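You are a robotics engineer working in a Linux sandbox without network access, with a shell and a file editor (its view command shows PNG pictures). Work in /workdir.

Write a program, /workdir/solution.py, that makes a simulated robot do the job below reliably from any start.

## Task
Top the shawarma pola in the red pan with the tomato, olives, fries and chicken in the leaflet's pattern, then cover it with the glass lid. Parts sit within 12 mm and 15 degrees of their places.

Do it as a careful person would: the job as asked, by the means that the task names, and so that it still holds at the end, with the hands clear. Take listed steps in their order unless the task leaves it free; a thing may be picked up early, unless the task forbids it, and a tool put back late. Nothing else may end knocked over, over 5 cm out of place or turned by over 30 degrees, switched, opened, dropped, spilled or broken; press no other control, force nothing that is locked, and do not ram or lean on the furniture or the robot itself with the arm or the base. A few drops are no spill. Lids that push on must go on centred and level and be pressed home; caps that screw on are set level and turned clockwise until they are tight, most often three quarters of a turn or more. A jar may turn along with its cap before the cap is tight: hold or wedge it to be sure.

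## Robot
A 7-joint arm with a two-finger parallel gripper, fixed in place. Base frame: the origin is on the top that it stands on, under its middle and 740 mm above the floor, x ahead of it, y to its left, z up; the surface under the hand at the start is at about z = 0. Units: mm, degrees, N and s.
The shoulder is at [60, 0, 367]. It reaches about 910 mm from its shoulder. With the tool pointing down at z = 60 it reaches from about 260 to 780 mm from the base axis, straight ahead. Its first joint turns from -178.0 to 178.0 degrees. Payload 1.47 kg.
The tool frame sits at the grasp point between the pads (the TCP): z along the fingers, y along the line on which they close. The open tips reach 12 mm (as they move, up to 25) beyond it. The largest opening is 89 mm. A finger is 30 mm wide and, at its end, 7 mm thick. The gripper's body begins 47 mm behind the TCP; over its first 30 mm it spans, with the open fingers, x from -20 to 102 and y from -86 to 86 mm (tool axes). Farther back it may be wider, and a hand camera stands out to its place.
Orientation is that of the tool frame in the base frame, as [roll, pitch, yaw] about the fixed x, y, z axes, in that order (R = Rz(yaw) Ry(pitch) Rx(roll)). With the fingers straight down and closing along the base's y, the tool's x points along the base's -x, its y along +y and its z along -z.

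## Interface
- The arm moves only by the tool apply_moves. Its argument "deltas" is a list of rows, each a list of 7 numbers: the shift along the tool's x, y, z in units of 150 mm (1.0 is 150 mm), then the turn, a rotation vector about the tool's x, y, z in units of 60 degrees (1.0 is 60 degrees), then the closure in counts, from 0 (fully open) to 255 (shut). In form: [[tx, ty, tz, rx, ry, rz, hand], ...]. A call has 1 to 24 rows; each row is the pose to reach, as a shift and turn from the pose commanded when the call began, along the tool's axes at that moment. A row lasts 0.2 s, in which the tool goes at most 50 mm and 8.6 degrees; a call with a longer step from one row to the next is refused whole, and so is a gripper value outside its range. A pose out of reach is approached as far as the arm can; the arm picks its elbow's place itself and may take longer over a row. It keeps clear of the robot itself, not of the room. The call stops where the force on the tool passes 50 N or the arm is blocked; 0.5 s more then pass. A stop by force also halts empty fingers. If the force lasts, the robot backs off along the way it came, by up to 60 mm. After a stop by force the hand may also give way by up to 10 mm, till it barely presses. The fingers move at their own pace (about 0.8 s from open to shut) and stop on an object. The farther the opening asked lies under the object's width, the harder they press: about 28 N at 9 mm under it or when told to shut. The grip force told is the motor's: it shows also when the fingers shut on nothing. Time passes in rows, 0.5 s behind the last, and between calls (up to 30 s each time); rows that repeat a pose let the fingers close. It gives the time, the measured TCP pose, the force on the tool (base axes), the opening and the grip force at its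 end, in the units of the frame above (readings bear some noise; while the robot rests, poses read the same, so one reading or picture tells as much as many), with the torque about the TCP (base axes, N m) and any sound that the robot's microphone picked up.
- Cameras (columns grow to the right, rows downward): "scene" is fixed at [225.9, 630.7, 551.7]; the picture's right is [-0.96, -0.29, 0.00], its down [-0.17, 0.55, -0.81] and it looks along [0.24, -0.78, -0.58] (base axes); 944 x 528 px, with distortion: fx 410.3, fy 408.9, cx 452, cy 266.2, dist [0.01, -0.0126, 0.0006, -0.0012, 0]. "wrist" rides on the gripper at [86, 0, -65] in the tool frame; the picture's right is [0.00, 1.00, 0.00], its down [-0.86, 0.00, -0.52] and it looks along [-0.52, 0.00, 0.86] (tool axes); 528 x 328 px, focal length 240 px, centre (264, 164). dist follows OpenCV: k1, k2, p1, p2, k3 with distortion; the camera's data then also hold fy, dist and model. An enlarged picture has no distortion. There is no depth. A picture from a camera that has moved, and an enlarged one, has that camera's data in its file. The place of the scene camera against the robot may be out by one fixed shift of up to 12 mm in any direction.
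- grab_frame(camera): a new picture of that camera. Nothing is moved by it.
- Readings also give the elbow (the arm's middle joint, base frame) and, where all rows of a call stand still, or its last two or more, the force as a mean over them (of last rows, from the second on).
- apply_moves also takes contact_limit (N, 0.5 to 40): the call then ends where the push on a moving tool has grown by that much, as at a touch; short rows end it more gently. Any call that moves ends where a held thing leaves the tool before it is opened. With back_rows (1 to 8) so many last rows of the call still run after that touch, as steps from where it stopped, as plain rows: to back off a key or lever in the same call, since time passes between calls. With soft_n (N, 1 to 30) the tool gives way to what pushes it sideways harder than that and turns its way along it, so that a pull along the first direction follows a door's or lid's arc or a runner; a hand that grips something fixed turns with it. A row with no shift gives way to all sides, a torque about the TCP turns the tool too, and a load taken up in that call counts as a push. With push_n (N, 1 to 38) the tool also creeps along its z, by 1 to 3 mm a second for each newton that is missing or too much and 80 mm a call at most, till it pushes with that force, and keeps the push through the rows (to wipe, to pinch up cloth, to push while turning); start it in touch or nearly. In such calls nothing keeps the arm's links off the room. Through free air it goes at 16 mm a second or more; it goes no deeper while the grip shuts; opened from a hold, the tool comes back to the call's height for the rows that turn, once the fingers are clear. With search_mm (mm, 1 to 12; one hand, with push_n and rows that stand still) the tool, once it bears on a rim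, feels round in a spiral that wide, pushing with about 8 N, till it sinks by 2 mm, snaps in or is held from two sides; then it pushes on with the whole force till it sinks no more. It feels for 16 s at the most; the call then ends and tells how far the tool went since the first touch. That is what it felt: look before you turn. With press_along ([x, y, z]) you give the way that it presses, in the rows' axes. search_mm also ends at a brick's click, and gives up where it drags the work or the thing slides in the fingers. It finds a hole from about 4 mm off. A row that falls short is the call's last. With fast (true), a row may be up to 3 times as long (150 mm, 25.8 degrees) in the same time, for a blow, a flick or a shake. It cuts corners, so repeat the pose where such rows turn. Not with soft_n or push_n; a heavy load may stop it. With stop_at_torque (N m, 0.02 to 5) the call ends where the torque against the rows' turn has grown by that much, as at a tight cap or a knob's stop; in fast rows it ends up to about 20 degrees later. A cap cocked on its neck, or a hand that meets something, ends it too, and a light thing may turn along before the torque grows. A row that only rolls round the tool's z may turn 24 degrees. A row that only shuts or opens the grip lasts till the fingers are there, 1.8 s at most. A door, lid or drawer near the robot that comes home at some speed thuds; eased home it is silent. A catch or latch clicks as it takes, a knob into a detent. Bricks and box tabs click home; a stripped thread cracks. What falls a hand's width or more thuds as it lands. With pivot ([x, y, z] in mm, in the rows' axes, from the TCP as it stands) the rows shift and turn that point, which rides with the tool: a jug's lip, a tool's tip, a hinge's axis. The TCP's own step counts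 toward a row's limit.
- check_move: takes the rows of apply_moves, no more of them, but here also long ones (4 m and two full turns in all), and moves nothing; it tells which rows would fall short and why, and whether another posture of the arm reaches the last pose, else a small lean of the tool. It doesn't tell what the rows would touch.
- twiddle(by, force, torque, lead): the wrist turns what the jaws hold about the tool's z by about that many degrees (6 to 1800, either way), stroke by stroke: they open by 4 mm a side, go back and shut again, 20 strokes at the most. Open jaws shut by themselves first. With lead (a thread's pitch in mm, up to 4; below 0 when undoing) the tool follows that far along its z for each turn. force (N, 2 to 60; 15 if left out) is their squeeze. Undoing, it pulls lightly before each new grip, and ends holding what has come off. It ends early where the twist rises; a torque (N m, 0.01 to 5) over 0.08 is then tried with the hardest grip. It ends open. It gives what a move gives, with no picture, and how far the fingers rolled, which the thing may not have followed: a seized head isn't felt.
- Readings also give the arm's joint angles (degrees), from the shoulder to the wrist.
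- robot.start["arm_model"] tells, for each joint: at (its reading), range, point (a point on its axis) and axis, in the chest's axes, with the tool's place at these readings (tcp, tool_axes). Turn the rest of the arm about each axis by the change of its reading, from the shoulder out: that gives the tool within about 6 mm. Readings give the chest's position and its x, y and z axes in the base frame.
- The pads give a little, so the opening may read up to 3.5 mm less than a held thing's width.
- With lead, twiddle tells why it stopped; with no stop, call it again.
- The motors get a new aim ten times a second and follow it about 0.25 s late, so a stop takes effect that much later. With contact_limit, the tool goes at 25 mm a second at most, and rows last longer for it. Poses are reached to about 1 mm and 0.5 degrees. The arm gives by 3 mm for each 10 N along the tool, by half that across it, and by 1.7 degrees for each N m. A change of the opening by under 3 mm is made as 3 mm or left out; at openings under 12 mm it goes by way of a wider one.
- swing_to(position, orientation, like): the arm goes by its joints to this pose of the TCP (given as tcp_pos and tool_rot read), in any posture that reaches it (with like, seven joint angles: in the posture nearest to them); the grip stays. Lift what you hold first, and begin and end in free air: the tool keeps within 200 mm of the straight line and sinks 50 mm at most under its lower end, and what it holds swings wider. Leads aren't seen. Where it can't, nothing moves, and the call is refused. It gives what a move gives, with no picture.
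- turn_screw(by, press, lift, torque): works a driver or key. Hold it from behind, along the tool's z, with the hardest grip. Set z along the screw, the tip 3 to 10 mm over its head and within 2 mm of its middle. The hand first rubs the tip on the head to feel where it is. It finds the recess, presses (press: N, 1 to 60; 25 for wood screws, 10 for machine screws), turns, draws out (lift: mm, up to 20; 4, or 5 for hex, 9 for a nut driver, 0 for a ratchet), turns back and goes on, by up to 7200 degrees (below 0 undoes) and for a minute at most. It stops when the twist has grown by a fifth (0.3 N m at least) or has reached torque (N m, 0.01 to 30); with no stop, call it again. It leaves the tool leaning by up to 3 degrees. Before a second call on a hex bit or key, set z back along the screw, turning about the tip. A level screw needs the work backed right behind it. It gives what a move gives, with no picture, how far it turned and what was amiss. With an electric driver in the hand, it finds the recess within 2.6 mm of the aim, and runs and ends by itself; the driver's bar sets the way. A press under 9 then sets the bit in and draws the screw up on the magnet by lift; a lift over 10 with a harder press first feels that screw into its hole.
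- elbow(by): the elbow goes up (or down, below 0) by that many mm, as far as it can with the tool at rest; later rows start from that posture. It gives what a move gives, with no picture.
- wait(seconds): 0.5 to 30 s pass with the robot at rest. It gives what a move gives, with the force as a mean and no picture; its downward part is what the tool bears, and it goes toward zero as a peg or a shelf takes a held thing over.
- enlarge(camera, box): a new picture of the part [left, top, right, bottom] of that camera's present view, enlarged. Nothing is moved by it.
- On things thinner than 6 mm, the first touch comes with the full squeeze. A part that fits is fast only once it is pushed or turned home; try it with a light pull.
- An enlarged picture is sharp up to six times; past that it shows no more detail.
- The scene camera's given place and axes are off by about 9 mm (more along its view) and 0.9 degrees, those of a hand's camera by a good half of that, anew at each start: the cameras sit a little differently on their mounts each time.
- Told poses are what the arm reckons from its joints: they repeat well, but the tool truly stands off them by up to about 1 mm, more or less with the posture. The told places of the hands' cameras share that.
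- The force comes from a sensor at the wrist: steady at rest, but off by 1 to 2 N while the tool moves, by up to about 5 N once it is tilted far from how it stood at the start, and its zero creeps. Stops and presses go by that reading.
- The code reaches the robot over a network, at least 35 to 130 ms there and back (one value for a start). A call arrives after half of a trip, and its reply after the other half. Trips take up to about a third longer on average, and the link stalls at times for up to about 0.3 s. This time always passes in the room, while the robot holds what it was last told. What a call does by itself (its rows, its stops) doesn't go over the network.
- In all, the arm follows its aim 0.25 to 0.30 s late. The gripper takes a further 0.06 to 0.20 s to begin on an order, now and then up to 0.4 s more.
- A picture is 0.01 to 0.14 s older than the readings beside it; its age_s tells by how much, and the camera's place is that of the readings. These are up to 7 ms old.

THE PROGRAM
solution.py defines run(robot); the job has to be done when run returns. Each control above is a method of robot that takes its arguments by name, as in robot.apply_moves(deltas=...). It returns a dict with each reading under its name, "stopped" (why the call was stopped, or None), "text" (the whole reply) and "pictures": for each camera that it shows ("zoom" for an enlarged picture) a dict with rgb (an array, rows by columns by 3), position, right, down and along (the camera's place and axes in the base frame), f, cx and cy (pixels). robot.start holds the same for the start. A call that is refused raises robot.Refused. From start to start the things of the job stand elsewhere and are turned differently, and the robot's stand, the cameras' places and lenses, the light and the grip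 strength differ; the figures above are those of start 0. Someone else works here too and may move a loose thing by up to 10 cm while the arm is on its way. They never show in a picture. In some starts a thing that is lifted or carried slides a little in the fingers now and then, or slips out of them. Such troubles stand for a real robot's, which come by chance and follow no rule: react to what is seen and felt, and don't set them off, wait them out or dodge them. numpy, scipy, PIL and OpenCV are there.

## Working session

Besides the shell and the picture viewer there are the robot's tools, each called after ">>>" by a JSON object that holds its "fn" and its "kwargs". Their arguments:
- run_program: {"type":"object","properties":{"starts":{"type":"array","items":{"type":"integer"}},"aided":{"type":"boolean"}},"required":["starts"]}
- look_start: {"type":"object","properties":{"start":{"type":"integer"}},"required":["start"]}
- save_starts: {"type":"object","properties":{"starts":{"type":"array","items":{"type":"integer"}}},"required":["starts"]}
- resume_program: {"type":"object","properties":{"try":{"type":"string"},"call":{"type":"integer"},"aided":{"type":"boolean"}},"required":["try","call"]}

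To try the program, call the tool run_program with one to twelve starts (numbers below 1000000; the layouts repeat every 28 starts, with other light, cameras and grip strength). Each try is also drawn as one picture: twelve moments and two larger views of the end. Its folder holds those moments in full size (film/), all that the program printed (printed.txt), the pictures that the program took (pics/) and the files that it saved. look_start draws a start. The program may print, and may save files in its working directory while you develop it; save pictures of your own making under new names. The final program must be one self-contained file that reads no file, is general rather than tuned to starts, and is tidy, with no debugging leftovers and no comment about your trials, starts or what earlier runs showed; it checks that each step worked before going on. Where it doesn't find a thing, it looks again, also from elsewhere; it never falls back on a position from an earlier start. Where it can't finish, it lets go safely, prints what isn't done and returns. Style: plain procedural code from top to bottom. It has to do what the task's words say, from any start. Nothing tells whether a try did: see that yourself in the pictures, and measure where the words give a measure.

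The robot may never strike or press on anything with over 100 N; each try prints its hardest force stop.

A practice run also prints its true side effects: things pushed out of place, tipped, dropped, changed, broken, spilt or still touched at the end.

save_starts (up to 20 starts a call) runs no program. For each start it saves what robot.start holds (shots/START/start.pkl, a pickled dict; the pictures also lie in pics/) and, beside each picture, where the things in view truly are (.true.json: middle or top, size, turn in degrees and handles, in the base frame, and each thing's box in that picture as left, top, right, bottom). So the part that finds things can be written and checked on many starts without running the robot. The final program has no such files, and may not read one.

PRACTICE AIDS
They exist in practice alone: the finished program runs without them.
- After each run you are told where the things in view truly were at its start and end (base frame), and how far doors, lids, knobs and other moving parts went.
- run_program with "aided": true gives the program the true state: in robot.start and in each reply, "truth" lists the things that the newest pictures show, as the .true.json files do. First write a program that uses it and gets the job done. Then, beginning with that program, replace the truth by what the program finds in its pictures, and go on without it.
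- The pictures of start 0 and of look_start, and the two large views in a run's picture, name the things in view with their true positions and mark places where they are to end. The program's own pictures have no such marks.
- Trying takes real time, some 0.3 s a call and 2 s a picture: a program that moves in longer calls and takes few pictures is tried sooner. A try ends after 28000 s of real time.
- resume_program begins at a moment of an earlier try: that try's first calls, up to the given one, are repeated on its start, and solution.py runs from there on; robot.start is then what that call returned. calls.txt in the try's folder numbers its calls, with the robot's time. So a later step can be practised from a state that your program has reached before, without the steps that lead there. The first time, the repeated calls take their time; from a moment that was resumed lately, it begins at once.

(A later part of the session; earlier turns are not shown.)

View /workdir/tmp/sheet.png

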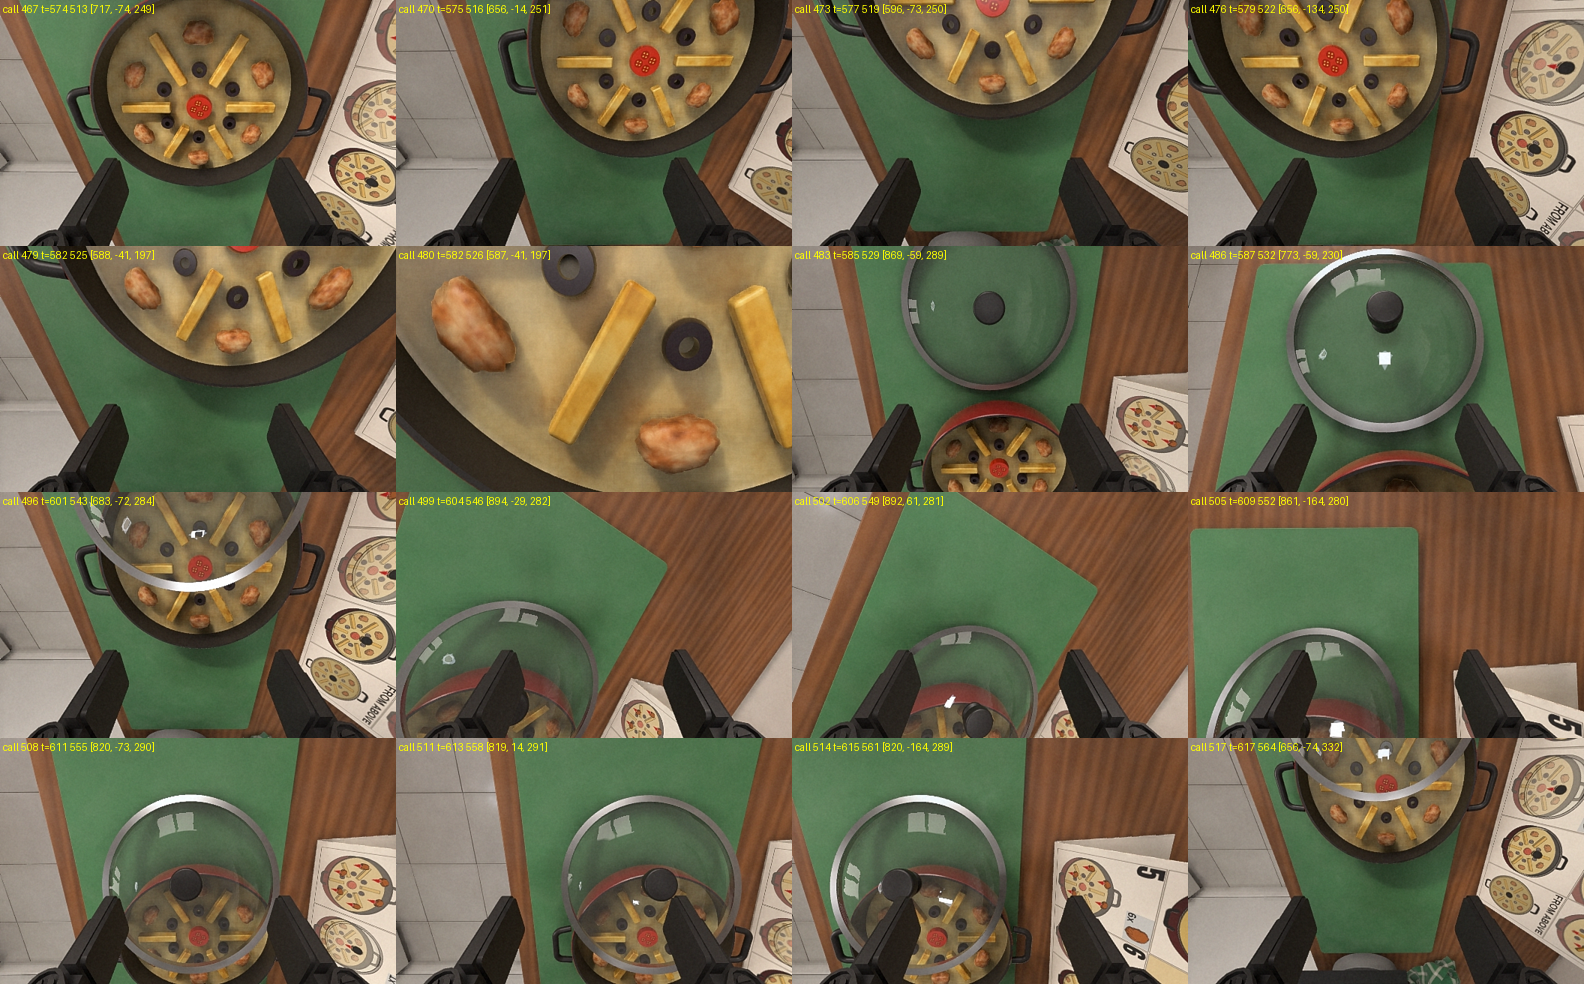

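```bash
cd /workdir; md5sum solution.py final_v2.py; wc -l src/*; cat src/d_scene.py
```

```text
95306c0b8aaaaaa79766a5c62f5b781b  solution.py
95306c0b8aaaaaa79766a5c62f5b781b  final_v2.py
  156 src/a_const.py
  126 src/b_motion.py
  176 src/c_pics.py
  163 src/d_scene.py
  101 src/e_pieces.py
  214 src/f_plan.py
  562 src/g_job.py
 1498 total
# ---------------------------------------------------------------- finding the kitchenware

def table_plan(views, kind, z):
    """The cells of the table at a level, and which of them have this colour in any of the views."""
    plans = [flatten(view, (560, -100), 560, 2.5, z=z) for view in views]
    return plans[0]['points'][..., :2], np.any([coloured(plan, kind) for plan in plans], 0)


def find_mat(views):
    cells, green = table_plan(views, 'mat', MAT_Z)
    cells = cells[patch_areas(ndimage.binary_opening(green, disc(8, 2.5)), 2.5) > 8000]
    if not len(cells):
        return None
    middle, size, yaw = cv2.minAreaRect(cells.astype(np.float32))
    return block(middle, yaw, np.array(size) / 2 + 1, MAT_Z)


def find_leaflet(views):
    """The two ends of the leaflet's lower edge; it stands behind the mat and faces it."""
    cells, paper = table_plan(views, 'paper', 0)
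    from_mat = cells - world['mat']['middle']
    paper &= (outside(world['mat'], cells) > 5) & (from_mat[..., 1] < 0) & (np.abs(from_mat[..., 0]) < 430)
    cells = cells[patch_areas(ndimage.binary_opening(ndimage.binary_fill_holes(paper), np.ones((9, 9))), 2.5) > 6000]
    if not len(cells):
        return None
    normals = unit(np.arange(50, 130, 0.5))
    depths = (cells @ normals.T).max(0) - cells @ normals.T
    best = np.maximum(25 - depths, 0).sum(0).argmax()
    normal, along = normals[best], normals[best][::-1] * [1, -1]
    ends = cells[depths[:, best] < 18] @ along
    if abs(np.ptp(ends) - LEAFLET_WIDTH) > 30:
        return None
    return np.outer([ends.min(), ends.max()], along) + normal * ((cells @ normal).max() + 2)


def spot_pan(view, near, reach):
    """The rough middle of the pola and how much of it shows."""
    plan = flatten(view, near, reach + POLA_RADIUS, 3, z=POLA_Z)
    mask = coloured(plan, 'pola') & (outside(world['mat'], plan['points']) < 40)
    _, share, middle = match(plan, votes(plan, mask), circle(POLA_RADIUS, 0), np.append(near, POLA_Z))
    return share, middle[:2]


def pola_edge(view, middle):
    """The pixels at which the pale pola meets the pan's dark wall."""
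    rays, radii = unit(np.arange(0, 360, 3)), np.arange(106, 135, 0.5)
    points = np.dstack([middle + rays[:, None] * radii[:, None], np.full((len(rays), len(radii)), POLA_Z)])
    drop = -ndimage.gaussian_filter1d(sample(view, view['rgb'][..., 0], points), 2, axis=1, order=1)
    steepest = drop.max(1, keepdims=True)
    weights = np.maximum(drop - steepest / 2, 0) * (np.abs(radii - radii[drop.argmax(1), None]) < 4) + 1e-9
    edge = np.column_stack([middle + rays * np.average(0 * drop + radii, 1, weights)[:, None], points[:, 0, 2]])
    in_sight = (sample(view, view['open'], points).min(1) > 0.99) & (rays @ (view['origin'][:2] - middle) < 105)
    return project(view, edge[in_sight])


def off_circle(view, pixels, middle):
    return length(sight(view, pixels, POLA_Z)[:, :2] - middle) - POLA_RADIUS


def fit_pan(views, near, slack):
    """The error of the camera's mount and the pan's middle that make the pola the same circle in all views.

    The slack is how far the mount may be from what is known of it, in mm and in tenths of a degree.
    """
    def residuals(guess):
        rings = [off_circle(mounted(view['picture'], guess[:6]), pixels, guess[6:])
                 for view, pixels in zip(views, rims)]
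        return np.concatenate(rings + [(guess[:6] - world['camera error']) * [1, 1, 1, 10, 10, 10] / slack])

    spots = [(view, *spot_pan(view, near, 120)) for view in views]
    views = [view for view, share, _ in spots if share > 0.3]
    rims = [pola_edge(view, middle) for view, share, middle in spots if share > 0.3]
    found = np.r_[world['camera error'], near]
    for _ in range(3):
        if sum(map(len, rims)) < 24 * slack + 20:
            return None
        fit = least_squares(residuals, found, loss='soft_l1', f_scale=0.3)
        found = fit.x
        rims = [pola_edge({**view, **mounted(view['picture'], found[:6])}, found[6:]) for view in views]
    return found if np.percentile(np.abs(fit.fun), 80) < 1.5 else None


def find_handles(views):
    """The bearing of the axis through the pan's handles."""
    angles = np.arange(0, 180, 0.5)
    bar = lattice((HANDLE_REACH - 7, HANDLE_REACH - 3), (-20, 20), spacing=4)
    legs = lattice((133, 146), (27, 31), spacing=2)
    loop = np.vstack([bar, legs, legs * [1, -1]])
    loops = np.column_stack([np.vstack([loop, -loop]), np.full(2 * len(loop), HANDLE_Z)])
    points = np.append(world['pan'], 0) + loops @ rotation('z', angles).transpose(0, 2, 1)
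    darkness = 0
    for view in views:
        shade = np.log(view['rgb'].max(-1) + 10)
        dark = np.minimum(cv2.morphologyEx(shade, cv2.MORPH_BLACKHAT, disc(25, 1)), 0.6) * view['open']
        darkness = darkness + sample(view, dark, points).mean(1)
    darkness = ndimage.gaussian_filter1d(darkness, 2, mode='wrap')
    return angles[darkness.argmax()] if darkness.max() > 1.5 * np.median(darkness) + 0.1 else None


def knob_shape():
    """Points on the lid's knob, about the middle of its top."""
    return np.vstack([circle(KNOB_WIDTH / 2 - 2, 0), circle(KNOB_WIDTH / 2, -2), circle(KNOB_WIDTH / 2, -KNOB_HEIGHT)])


def spot_knob(view, near, reach):
    """How well the knob shows within reach of where its top should be, and its place."""
    plan = flatten(view, near, reach + KNOB_WIDTH / 2, 0.5, z=near[2])
    return match(plan, votes(plan, coloured(plan, 'knob')), knob_shape(), near)[1:]


def find_lid(view, near, reach, step):
    """The middle of the lid's foot, near a place on its level: a knob amid glass within a metal rim."""
    plan = flatten(view, near, reach + KNOB_WIDTH, step, z=near[2] + LID_HEIGHT)
    dark = coloured(plan, 'knob')
    wide = ndimage.binary_opening(dark | ~plan['seen'], disc(24, step), border_value=1)
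    labels, count = ndimage.label(dark & wide & (patch_areas(wide, step) < 3000))
    best, found = 0.25, None
    for label in range(1, count + 1):
        patch = labels == label
        _, share, top = match(plan, votes(plan, patch), knob_shape(), plan['points'][patch].mean(0))
        glass = colours(view, circle(85, near[2] + 8, top[:2])[None])
        rim = colours(view, np.array([circle(radius, near[2] + 8, top[:2]) for radius in range(113, 126, 3)]))
        in_sight = rim['seen'].all(0)
        if min(in_sight.sum(), glass['seen'].sum()) > 8 and outside(world['mat'], top) < 20:
            share *= np.mean(rim['saturation'].min(0)[in_sight] < 0.3) ** 2
            if share > best and np.mean(glass['hue'][glass['seen']] > 55) > 0.45:
                best, found = share, top - [0, 0, LID_HEIGHT]
    return found


def handle_blocks():
    return [block(world['pan'] + unit(angle) * (HANDLE_REACH - 18), angle, (18, HANDLE_WIDTH / 2), RIM_Z, 10)
            for angle in (world['handles'], world['handles'] + 180)]


def leaflet_frame():
    """The middle of the leaflet's lower edge, half that edge, and the way to the top of its back."""
    first, last = world['leaflet']
    half = (last - first) / 2
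    return first + half, half, unit(bearing(half) - 90) * LEAFLET_DEPTH


def bare(view):
    """The pixels that show pola, mat or table, and not the pan's wall, the lid or the leaflet."""
    pan = world['pan']
    solids = [np.vstack([circle(PAN_RADIUS + 2, z, pan) for z in (MAT_Z + 6, RIM_Z + 2)])]
    for angle in (world['handles'], world['handles'] + 180):
        corners = lattice((120, HANDLE_REACH + 2), (-41, 41), (HANDLE_Z - 8, HANDLE_Z + 8), spacing=100)
        solids.append(np.append(pan, 0) + corners @ rotation('z', angle)[0].T)
    solids.append(lattice((0, STAND_FRONT), (-STAND_SIDE, STAND_SIDE), (0, STAND_Z), spacing=400))
    if world['lid'] is not None:
        lid = world['lid']
        solids.append(np.vstack([circle(PAN_RADIUS + 4, lid[2] + z, lid[:2]) for z in (0, 14)]))
    if world['leaflet'] is not None:
        middle, half, back = leaflet_frame()
        rise = min(1, (view['origin'][2] - 40) / LEAFLET_HEIGHT)
        solids.append(np.array([[*(middle + side * half + up * back), up * LEAFLET_HEIGHT]
                                for side in (-1, 1) for up in (0, rise)]))
    hidden = np.any([covered(view, points) for points in solids], 0)
    pola = covered(view, circle(POLA_RADIUS - 2, POLA_Z, pan)) & covered(view, circle(POLA_RADIUS - 1, RIM_Z, pan))
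    return pola | ~hidden
```

```bash
cd /workdir; cat src/g_job.py
```

```text
# ---------------------------------------------------------------- looking

def snap(loaded=False):
    picture = arm['robot'].grab_frame(camera='wrist')['pictures']['wrist']
    view = as_view(picture, (arm['pose'], arm['width'], loaded))
    dev_view(view)  # dev
    return view


def look_from(where):
    """The view from a pose, or None if the hand does not get there."""
    return snap(arm['holding']) if where is not None and travel(where) else None


def close_up(view, place, reach):
    """An enlarged view of what lies about a place."""
    height, width = view['open'].shape
    half = np.array([width / height, 1]) * np.clip(reach * view['f'] / length(place - view['origin']), 28, height / 2)
    corner = np.clip(project(view, place) - half, 0, [width, height] - 2 * half)
    reply = arm['robot'].enlarge(camera='wrist', box=[int(value) for value in (*corner, *(corner + 2 * half))])
    zoom = as_view(reply['pictures']['zoom'], view['hand'])
    dev_view(zoom)  # dev
    return zoom


def circle_pan(near):
    """Three views of the pan from different sides."""
    views = []
    for yaw, lean, aside, height in ((80, 5, 70, 270), (0, 10, 50, 260), (-80, 5, 100, 330)):
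        where = pose((0, 0, 0), yaw, unit(yaw) * lean)
        where[:3] = np.append(near + unit(yaw) * aside, height) - tool_axes(where) @ CAMERA
        views.append(look_from(where))
    return [view for view in views if view is not None]


def renewed(views):
    return [as_view(view['picture'], view['hand']) for view in views]


def sweep(shift):
    """Views along the table from high up."""
    stops = [((360, -90, 290), 0), ((600, -60, 340), 25), ((740, -30, 280), 38)]
    views = [look_from(pose(np.add(position, shift), 0, (lean, 0))) for position, lean in stops]
    return [view for view in views if view is not None]


def survey():
    """Find the kitchenware and the toppings, and calibrate the hand camera on the pola's edge."""
    for shift in ((0, 0, 0), (0, 80, 30), (10, -60, 50)):
        go_home()
        wide = sweep(shift)
        for view in wide[:1]:
            balance_white(view['picture'])
        world['mat'] = find_mat(wide) if wide else None
        if world['mat'] is None:
            continue
        near = max((spot_pan(view, world['mat']['middle'], 350) for view in wide), key=lambda spot: spot[0])[1]
        close = circle_pan(near)
        fit = fit_pan(close + wide[1:2], near, 5)
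        if fit is None:
            continue
        world.update({'camera error': fit[:6], 'pan': fit[6:]})
        wide, close = renewed(wide), renewed(close)
        world['mat'] = find_mat(wide + close)
        world.update(handles=find_handles(close + wide[1:2]), leaflet=find_leaflet(wide + close))
        if world['handles'] is not None and world['leaflet'] is not None:
            break
    else:
        raise Unfinished('the pan on its mat and the leaflet were not found')
    lids = [find_lid(view, np.append(world['mat']['middle'], MAT_Z), 450, 2) for view in wide]
    world['lid'] = next((lid for lid in lids[::-1] if lid is not None), None)
    for view in wide[::-1] + close:
        notice(view)
    look_over(np.array([240, world['mat']['middle'][1]]), 250)
    note('survey', {key: value for key, value in world.items() if key != 'pieces'})  # dev
    dev_map()  # dev


def pan_moved(view):
    if length(view['origin'][:2] - world['pan']) > 200:
        return False
    pixels = pola_edge(view, world['pan'])
    note('pan check', len(pixels), np.median(np.abs(off_circle(view, pixels, world['pan']))) if len(pixels) else None)  # dev
    return len(pixels) >= 20 and np.median(np.abs(off_circle(view, pixels, world['pan']))) > 2.8


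def refind_pan():
    """Measure the pan anew and forget what was known about the pieces in it."""
    world['pieces'] = [piece for piece in world['pieces'] if not in_pan(piece['middle'])]
    for _ in range(4):
        views = circle_pan(world['pan'])
        fit = fit_pan(views, world['pan'], 0.5)
        if fit is None:
            continue
        moved, world['pan'] = length(fit[6:] - world['pan']), fit[6:]
        handles = find_handles(views)
        note('REFIND PAN', fit, handles)  # dev
        if handles is not None and moved < 30:
            world['handles'] += wrap(handles - world['handles'], 180)
            for view in views:
                notice(view)
            return
    raise Unfinished('the pan was moved and not found again')


def notice(view):
    """Bring the list of pieces up to date with a view."""
    mask = bare(view)
    middle = at_height(view, view['origin'] + view['axes'] @ [0, -0.2, 1], PLAN_Z)
    reach = min(330, 1.1 * view['origin'][2])
    plan = flatten(view, middle, reach, 1.25, mask)

    def in_sight(piece):
        points = piece['middle'] + 1.25 * (body(piece) - piece['middle'])
        within = np.abs(piece['middle'][:2] - middle[:2]).max() < reach - 40
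        return within and sample(view, view['open'] & mask, points[None]).min() > 0.99

    seen = [piece for kind in SIZES for piece in pieces_in(plan, kind)]
    for piece in world['pieces']:
        ray = view['origin'] - piece['middle']
        if in_sight(piece) and length(ray) < 280 and ray[2] > 0.85 * length(ray):
            if piece.get('laid'):
                piece['laid'] = nearest(seen, piece, 7) is not None
            elif nearest(seen, piece, 12) is None:
                forget(piece)
    for piece in sorted(seen, key=lambda piece: -piece['share']):
        known = nearest(world['pieces'], piece, 14 if in_sight(piece) else 30)
        if known is None and plausible(piece):
            world['pieces'].append(piece)
        elif known is not None and in_sight(piece) and not known.get('laid'):
            forget(known)
            world['pieces'].append(piece)


def plausible(piece):
    """A piece can turn up in the pan only once its kind is being laid: in a slot, or anywhere if one is missing."""
    kind = piece['kind']
    missing = sum(other['kind'] == kind for other in world['pieces']) < PATTERN[kind][0]
    in_slot = length(slots(kind)[:, :2] - piece['middle'][:2]).min() < SHIFT_ALLOWED
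    return not in_pan(piece['middle']) or ((missing or in_slot) and world['tries'][kind].any())


def nearest(pieces, piece, limit):
    """The nearest of the pieces of the same kind, if it is within the limit."""
    gaps = [length(other['middle'][:2] - piece['middle'][:2]) if other['kind'] == piece['kind'] else np.inf
            for other in pieces]
    return pieces[np.argmin(gaps)] if min(gaps, default=np.inf) < limit else None


def forget(piece):
    world['pieces'] = [other for other in world['pieces'] if other is not piece]


def look_over(place, distance):
    """Look down on a place and note what is there; None if that fails or the pan has moved."""
    if contorted():
        go_home()
    view = look_from(viewpoint(np.append(place[:2], ground(place) + 6), distance))
    if view is None:
        return None
    if pan_moved(view):
        return refind_pan()
    notice(view)
    return view


def sighting(view, piece):
    """A fine plan of a piece and the evidence in it for that piece alone."""
    zoom = close_up(view, piece['middle'], 50)
    middle = at_height(zoom, piece['middle'], PLAN_Z)
    plan = flatten(zoom, middle, 60, 0.5, bare(zoom))
    mask = ndimage.binary_opening(coloured(plan, piece['kind']), disc(3, 0.5))
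    outline = at_height(zoom, body(piece), PLAN_Z)[:, :2]
    around = fill(mask.shape, (outline - plan['points'][0, 0, :2]) / 0.5)
    return plan, votes(plan, mask & (ndimage.distance_transform_edt(~around) < 20))


def examine(piece):
    """Look closely at a piece and return it as it lies, or None if it is not there."""
    view = look_over(piece['middle'], 165)
    piece = nearest(world['pieces'], piece, 20) or piece
    forget(piece)
    if view is None:
        return None
    kind = piece['kind']
    for _ in range(2):
        sightings = [sighting(view, piece)]
        fit = best_posture(kind, at_rest(kind, 3), sightings, piece['middle'])
        note('examine', kind, fit['middle'], round(bearing(fit['axes'][:, 0]), 1), 'tilt', tilt(kind, fit['axes']), 'share', round(fit['share'], 2))  # dev
        if fit['share'] > 0.25 or not troubles(piece):
            break
        view = look_from(viewpoint(piece['middle'], 165, view))
        if view is None:
            return None
    if fit['share'] > 0.25 and (fit['share'] < 0.5 or over_edge(fit)):
        second = look_from(viewpoint(fit['middle'], 165, view))
        if second is not None:
            sightings.append(sighting(second, fit))
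            fit = best_posture(kind, leaning(fit), sightings, fit['middle'])
            note(' two views', fit['middle'], round(bearing(fit['axes'][:, 0]), 1), 'tilt', tilt(kind, fit['axes']), fit['axes'][:, 2], 'share', round(fit['share'], 2))  # dev
    dev_truth(fit)  # dev
    if fit['share'] < 0.35:
        return None
    fit['overturned'] = kind == 'chicken' and (fit['share'] < 0.76 or shows_underside(sightings[0][0]['view'], fit))
    forget(nearest(world['pieces'], fit, 9))
    world['pieces'].append(fit)
    return fit


# ---------------------------------------------------------------- laying the toppings

def slots(kind):
    """The places [x, y, yaw, step] that the leaflet gives to a topping; a turn by whole steps makes no difference."""
    count, radius, first, turn = PATTERN[kind]
    angles = world['handles'] + first + np.arange(count) * 360 / count
    return np.column_stack([world['pan'] + radius * unit(angles), angles + turn,
                            np.full(count, 15 if is_round(kind) else period(kind))])


def misfit(piece, slot, span):
    """How far a piece is from lying in a slot, as a share of what is allowed; turns count within the span."""
    turn = 0 if is_round(piece['kind']) else wrap(bearing(piece['axes'][:, 0]) - slot[2], span)
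    return max(length(piece['middle'][:2] - slot[:2]) / SHIFT_ALLOWED,
               np.hypot(turn, 0.4 * tilt(piece['kind'], piece['axes'])) / TURN_ALLOWED)


def empty_slots(kind):
    laid = [piece['middle'][:2] for piece in world['pieces'] if piece['kind'] == kind and piece.get('laid')]
    return [index for index, slot in enumerate(slots(kind))
            if all(length(middle - slot[:2]) > SHIFT_ALLOWED for middle in laid)]


def troubles(piece):
    """How often a look or a grasp has come to nothing near a piece."""
    return sum(length(missed[:2] - piece['middle'][:2]) < 25 for missed in world['missed'])


def loose_piece(kind):
    """The next piece to see to: the nearest to the pan's middle of those that have given least trouble."""
    def order(piece):
        return length(piece['middle'][:2] - world['pan']) + 200 * troubles(piece) + 300 * max(0.5 - piece['share'], 0)

    loose = [piece for piece in world['pieces'] if piece['kind'] == kind and not piece.get('laid')]
    return min((piece for piece in loose if troubles(piece) < 6), key=order, default=None)


def search(kind):
    """Look over the table, part by part, until a loose piece of this kind shows; false if none does."""
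    note('SEARCH', kind)  # dev
    x, y = world['pan']
    places = [(x, y), (340, y + 120), (220, y + 90), (220, y - 90), (340, y - 130), (250, y - 290), (x, y - 170),
              (x + 190, y - 130), (x + 190, y + 130), (x, y + 170)]
    set_opening(WIDE_OPEN)
    for distance in (240, 180):
        for place in places:
            look_over(np.array(place), distance)
            if loose_piece(kind):
                return True
    return False


def distrust(place, reach):
    """Have the pieces near a place checked again."""
    for piece in world['pieces']:
        if length(piece['middle'][:2] - place[:2]) < reach:
            piece.pop('laid', None)


def pick(piece, grasp, opening):
    """Take hold of a piece and lift it."""
    set_opening(opening)
    arrived = travel(hover(grasp)) and lower(grasp) < 4.5
    if arrived:
        grip(GRIPS[piece['kind']])
        note('gripped', arm['width'], DEV['grip'])  # dev
        if arm['holding'] and 0.6 * held_width(piece, grasp) < arm['width'] < held_width(piece, grasp) + 6:
            arm['overhang'] = length(body(piece) - backed(grasp, -17)[:3]).max()
            forget(piece)
            lift()
            return True
        grip(opening)
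    world['missed'].append(grasp)
    distrust(grasp, 40)
    note('MISSED')  # dev
    lift()
    if not arrived:
        set_opening(WIDE_OPEN)
        look_over(world['pan'], 230)
    return False


def bring(piece, grasp, slot):
    """Carry the held piece over a slot; returns the pose in which to let go, or None."""
    options = (drop for _, drop in drops(piece, grasp, slot)) if arm['holding'] else ()
    drop = next((drop for drop in options if reachable(route(arm['pose'], hover(drop)) + [drop])), None)
    return drop if drop is not None and travel(hover(drop)) and arm['holding'] else None


def put(piece, grasp, drop, slack):
    """Lower the held piece and let go of it at most this far above the pose; false if that is not done."""
    short = lower(drop)
    note('lowered', round(short, 1), arm['width'], DEV['grip'])  # dev
    if not arm['holding'] or short > slack:
        note('BLOCKED')  # dev
        distrust(drop, 45)
        lift()
        return False
    grip(held_width(piece, grasp) + 7)
    lift()
    turn = tool_axes(drop) @ tool_axes(grasp).T
    world['pieces'].append({**piece, 'middle': drop[:3] + turn @ (piece['middle'] - grasp[:3]),
                            'axes': turn @ piece['axes']})
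    return True


def set_aside(piece, grasp):
    """Put the held piece on an open place of the mat or, if it has slipped out, look where it fell."""
    for slack in (25, 55):
        drop = bring(piece, grasp, spare_slot())
        if drop is not None and put(piece, grasp, drop, slack):
            world['missed'].append(raised(drop, CARRY_Z))
            look_over(world['pan'], 230)
            return
    if arm['holding']:
        raise Unfinished(f'no place was found to put down the {piece["kind"]}')
    note('LOST', arm['pose'])  # dev
    place = arm['pose'][:3]
    distrust(place, 90)
    set_opening(WIDE_OPEN)
    look_over(place, 240)


def transfer(piece, index):
    """Bring a piece to a slot of the pattern or, failing that, to an open place on the mat."""
    kind = piece['kind']
    plan = plan_pick(piece, slots(kind)[index]) or plan_pick(piece, spare_slot())
    if plan is None:
        note('NO PLAN')  # dev
        world['missed'].append(pose(piece['middle']))
        return
    grasp, opening, _ = plan
    if not pick(piece, grasp, opening):
        return
    drop = bring(piece, grasp, slots(kind)[index])
    if drop is not None and pan_moved(snap(loaded=True)):
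        refind_pan()
        drop = bring(piece, grasp, slots(kind)[index])
    if drop is not None and put(piece, grasp, drop, 5):
        world['missed'] = [missed for missed in world['missed'] if length(missed[:2] - slots(kind)[index, :2]) > 30]
    else:
        set_aside(piece, grasp)


def turn_over(piece):
    """Bring an overturned piece to an open part of the mat or, if it lies there already, roll it on by a side."""
    slot = np.array([min(335, world['pan'][0] - 200), world['mat']['middle'][1] + 105, 0, 180])
    if length(piece['middle'][:2] - slot[:2]) < 45 and abs(wrap(bearing(piece['axes'][:, 0]), 180)) < 15:
        go_home()
        plan = plan_roll(piece)
    else:
        plan = plan_pick(piece, slot) or (plan_pick(piece, spare_slot()) if in_pan(piece['middle']) else None)
    note('FLIP', plan is not None)  # dev
    if plan is None:
        world['missed'].append(pose(piece['middle']))
        return
    grasp, opening, drop = plan
    if pick(piece, grasp, opening) and not (travel(hover(drop)) and put(piece, grasp, drop, 10)):
        set_aside(piece, grasp)


def see_to(piece):
    """Look closely at a piece and accept it where it lies or move it, counting the tries for each slot."""
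    place, kind = piece['middle'], piece['kind']
    piece = examine(piece)
    if piece is None:
        world['missed'].append(pose(place))
        return
    if piece['overturned'] and world['turns'] < 12:
        world.update(turns=world['turns'] + 1, inspected=False)
        turn_over(piece)
        return
    empty, tries = empty_slots(kind), world['tries'][kind]
    distances = length(slots(kind)[empty, :2] - piece['middle'][:2])
    index = empty[np.argmin(distances if in_pan(piece['middle']) else 60 * tries[empty] - distances)]
    error = misfit(piece, slots(kind)[index], period(kind) if tries[index] < 3 else 180)
    note('misfit', kind, index, round(error, 2))  # dev
    if error < min(0.3 + 0.15 * max(tries[index], 1), 0.9):
        piece['laid'] = True
    else:
        tries[index] += 1
        world['inspected'] = False
        transfer(piece, index)


def inspect_pattern():
    """Look the whole pola over, so that any piece that has left its slot is noticed."""
    set_opening(WIDE_OPEN)
    views = [look_over(world['pan'] + 60 * unit(angle), 220) for angle in (0, 90, 180, 270)]
    world['inspected'] = any(view is not None for view in views)
    dev_final()  # dev


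def top_pola():
    """Lay the toppings in the leaflet's order, then inspect the pattern and mend it until it is whole."""
    searches = dict.fromkeys(SIZES, 0)
    for _ in range(120):
        kind = next((kind for kind in SIZES if empty_slots(kind) and searches[kind] < 3), None)
        if kind is None and world['inspected']:
            break
        if kind is None:
            inspect_pattern()
        elif loose_piece(kind) or search(kind):
            see_to(loose_piece(kind))
        else:
            searches[kind] += 1
            world['missed'].clear()
    missing = [f'{len(empty_slots(kind))} x {kind}' for kind in SIZES if empty_slots(kind)]
    if missing:
        raise Unfinished(f'the pattern lacks {", ".join(missing)}, so the lid was left off')


# ---------------------------------------------------------------- the lid

def locate_lid():
    """Look at the lid from two angles and return the middle of its foot, or None."""
    x, y = world['pan']
    guesses = [] if world['lid'] is None else [world['lid']]
    guesses += [np.array([x + ahead, y + aside, MAT_Z]) for ahead in (320, 220) for aside in (0, 90, -90)]
    for guess in guesses + [np.array([x, y, SEAT_Z])]:
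        if contorted():
            go_home()
        first = look_from(viewpoint(guess + [0, 0, LID_HEIGHT], 220))
        foot = None if first is None else find_lid(first, guess, 150, 1)
        second = None if foot is None else look_from(viewpoint(foot + [0, 0, LID_HEIGHT], 190, first))
        again = None if second is None else find_lid(second, foot, 60, 0.7)
        note('lid', foot, again)  # dev
        if again is None:
            continue
        fit = fit_pan([first], world['pan'], 0.5) if pan_moved(first) else None
        if fit is not None:
            world['pan'] = fit[6:]
            note('PAN MOVED UNDER LID', fit)  # dev
        levels = np.arange(0, RIM_Z + 10)[:, None] + LID_HEIGHT
        steep, slanted = (at_height(view, spot + [0, 0, LID_HEIGHT], levels)
                          for view, spot in ((first, foot), (second, again)))
        gaps = length(steep - slanted)
        best = min(range(len(levels)), key=lambda level: gaps[level] - 4 * (level in (MAT_Z, SEAT_Z)))
        note('lid levels', gaps.argmin(), gaps.min(), best, gaps[best], steep[best], slanted[best])  # dev
        if gaps[best] < 8:
            return (2 * steep[best] + slanted[best]) / 3 - [0, 0, LID_HEIGHT]
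    return None


def knob_pose(foot, yaw, lean):
    """The pose that holds the knob of a lid with its foot here."""
    where = pose(foot + [0, 0, LID_HEIGHT - KNOB_HEIGHT / 2], yaw, unit(yaw) * lean)
    return backed(where, tip_length(KNOB_WIDTH) - 9)


def land_lid(drop):
    """Ease the held lid down at a pose; returns how far above it the lid came to rest."""
    above = max(arm['pose'][2], drop[2] + 15)
    follow(path([raised(arm['pose'], above), raised(drop, above)], 15))
    follow(path([drop - [0, 0, 15, 0, 0, 0]], 2), contact_limit=6)
    note('seated', drop[:2], arm['pose'] - drop, arm['width'])  # dev
    return arm['pose'][2] - drop[2]


def seat_lid(drop):
    """Set the held lid down, a little to each side while its skirt lands on the rim; true if it is felt to sink in."""
    angles, landings = np.arange(0, 360, 60), []
    for aside in [(0, 0), *(3 * unit(angles)), *(5 * unit(angles + 30))]:
        aim = drop + [*aside, 0, 0, 0, 0]
        landings.append((land_lid(aim), aim))
        if landings[-1][0] < 1.7 or not arm['holding']:
            return arm['holding']
    land_lid(min(landings, key=lambda landing: landing[0])[1])
    return False


def carry_lid():
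    """Take the lid by its knob and set it on the pan, keeping track of where it is; true if it is felt to seat."""
    foot, seat = world['lid'], np.append(world['pan'], SEAT_Z)
    yaw = bearing(foot[:2] - SHOULDER)
    for lean in (40, 48, 55):
        grasp, drop = knob_pose(foot, yaw, lean), knob_pose(seat, yaw, lean)
        level = drop[2] + 25
        if reachable(route(arm['pose'], hover(grasp)) + [grasp, raised(grasp, level), raised(drop, level), drop]):
            break
    else:
        raise Unfinished('the lid is out of reach')
    set_opening(KNOB_WIDTH + 24)
    if not travel(hover(grasp)) or lower(grasp) > 4:
        note('LID BLOCKED')  # dev
        return False
    grip(KNOB_WIDTH - 12)
    note('lid gripped', grasp, arm['width'], DEV['grip'])  # dev
    if not arm['holding']:
        return False
    arrived = follow(path([raised(arm['pose'], level), raised(drop, level)], 15))
    world['lid'] = np.append(foot[:2] + arm['pose'][:2] - grasp[:2], SEAT_Z if arrived else foot[2])
    if not arm['holding']:
        note('LID LOST')  # dev
        return False
    share, knob = spot_knob(snap(), world['lid'] + [0, 0, level - drop[2] + LID_HEIGHT], 15)
    note('held knob', share, knob, world['lid'], 'hand', arm['pose'], 'drop', drop)  # dev
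    # The fingers centre the knob between them, so it can only have slid along them.
    slid = (knob[:2] - world['lid'][:2]) @ unit(yaw)
    if share > 0.3 and abs(slid) > 3:
        drop[:2] -= slid * unit(yaw)
    drop[:2] += DEV.get('lid error', 0)  # dev
    return seat_lid(drop if arrived else grasp)


def cover():
    """Put the lid on the pan, and again if it does not sit in the middle."""
    seated = False
    for _ in range(6):
        set_opening(WIDE_OPEN)
        foot = locate_lid()
        note('lid at', foot, None if foot is None else foot[:2] - world['pan'])  # dev
        if foot is None:
            raise Unfinished('the lid was not found')
        world['lid'] = foot
        if length(foot[:2] - world['pan']) < (4.5 if seated else 2.5) and foot[2] > RIM_Z - 15:
            return
        seated = carry_lid()
        grip(KNOB_WIDTH + 24)
        follow(path([backed(arm['pose'], 50)], 20))
    raise Unfinished('the lid may not sit squarely on the pan')


# ---------------------------------------------------------------- the job

def let_go():
    """Set down whatever is held where the hand is, and rise clear of it."""
    if arm['holding']:
        below = arm['pose'].copy()
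        below[2] = ground(below) + tip_length(arm['width'])
        follow(path([below], 5), contact_limit=3)
        grip(arm['width'] + 12)
    lift()


def run(robot):
    joints = robot.start['joint angles']
    arm.update(robot=robot, closure=0, overhang=0)
    take_reading(robot.start, joints[0] + joints[2] - joints[6] - joints[4] * np.cos(np.radians(joints[5])))
    world.update({'camera error': np.zeros(6), 'white': np.zeros(3, np.float32), 'leaflet': None, 'lid': None,
                  'pieces': [], 'missed': [], 'tries': {kind: np.zeros(PATTERN[kind][0]) for kind in SIZES},
                  'turns': 0, 'inspected': False})
    try:
        survey()
        top_pola()
        cover()
        print('The pola is topped and covered.')
    except (Unfinished, robot.Refused) as reason:
        print(f'Not done: {reason}.')
        let_go()
    go_home()
```

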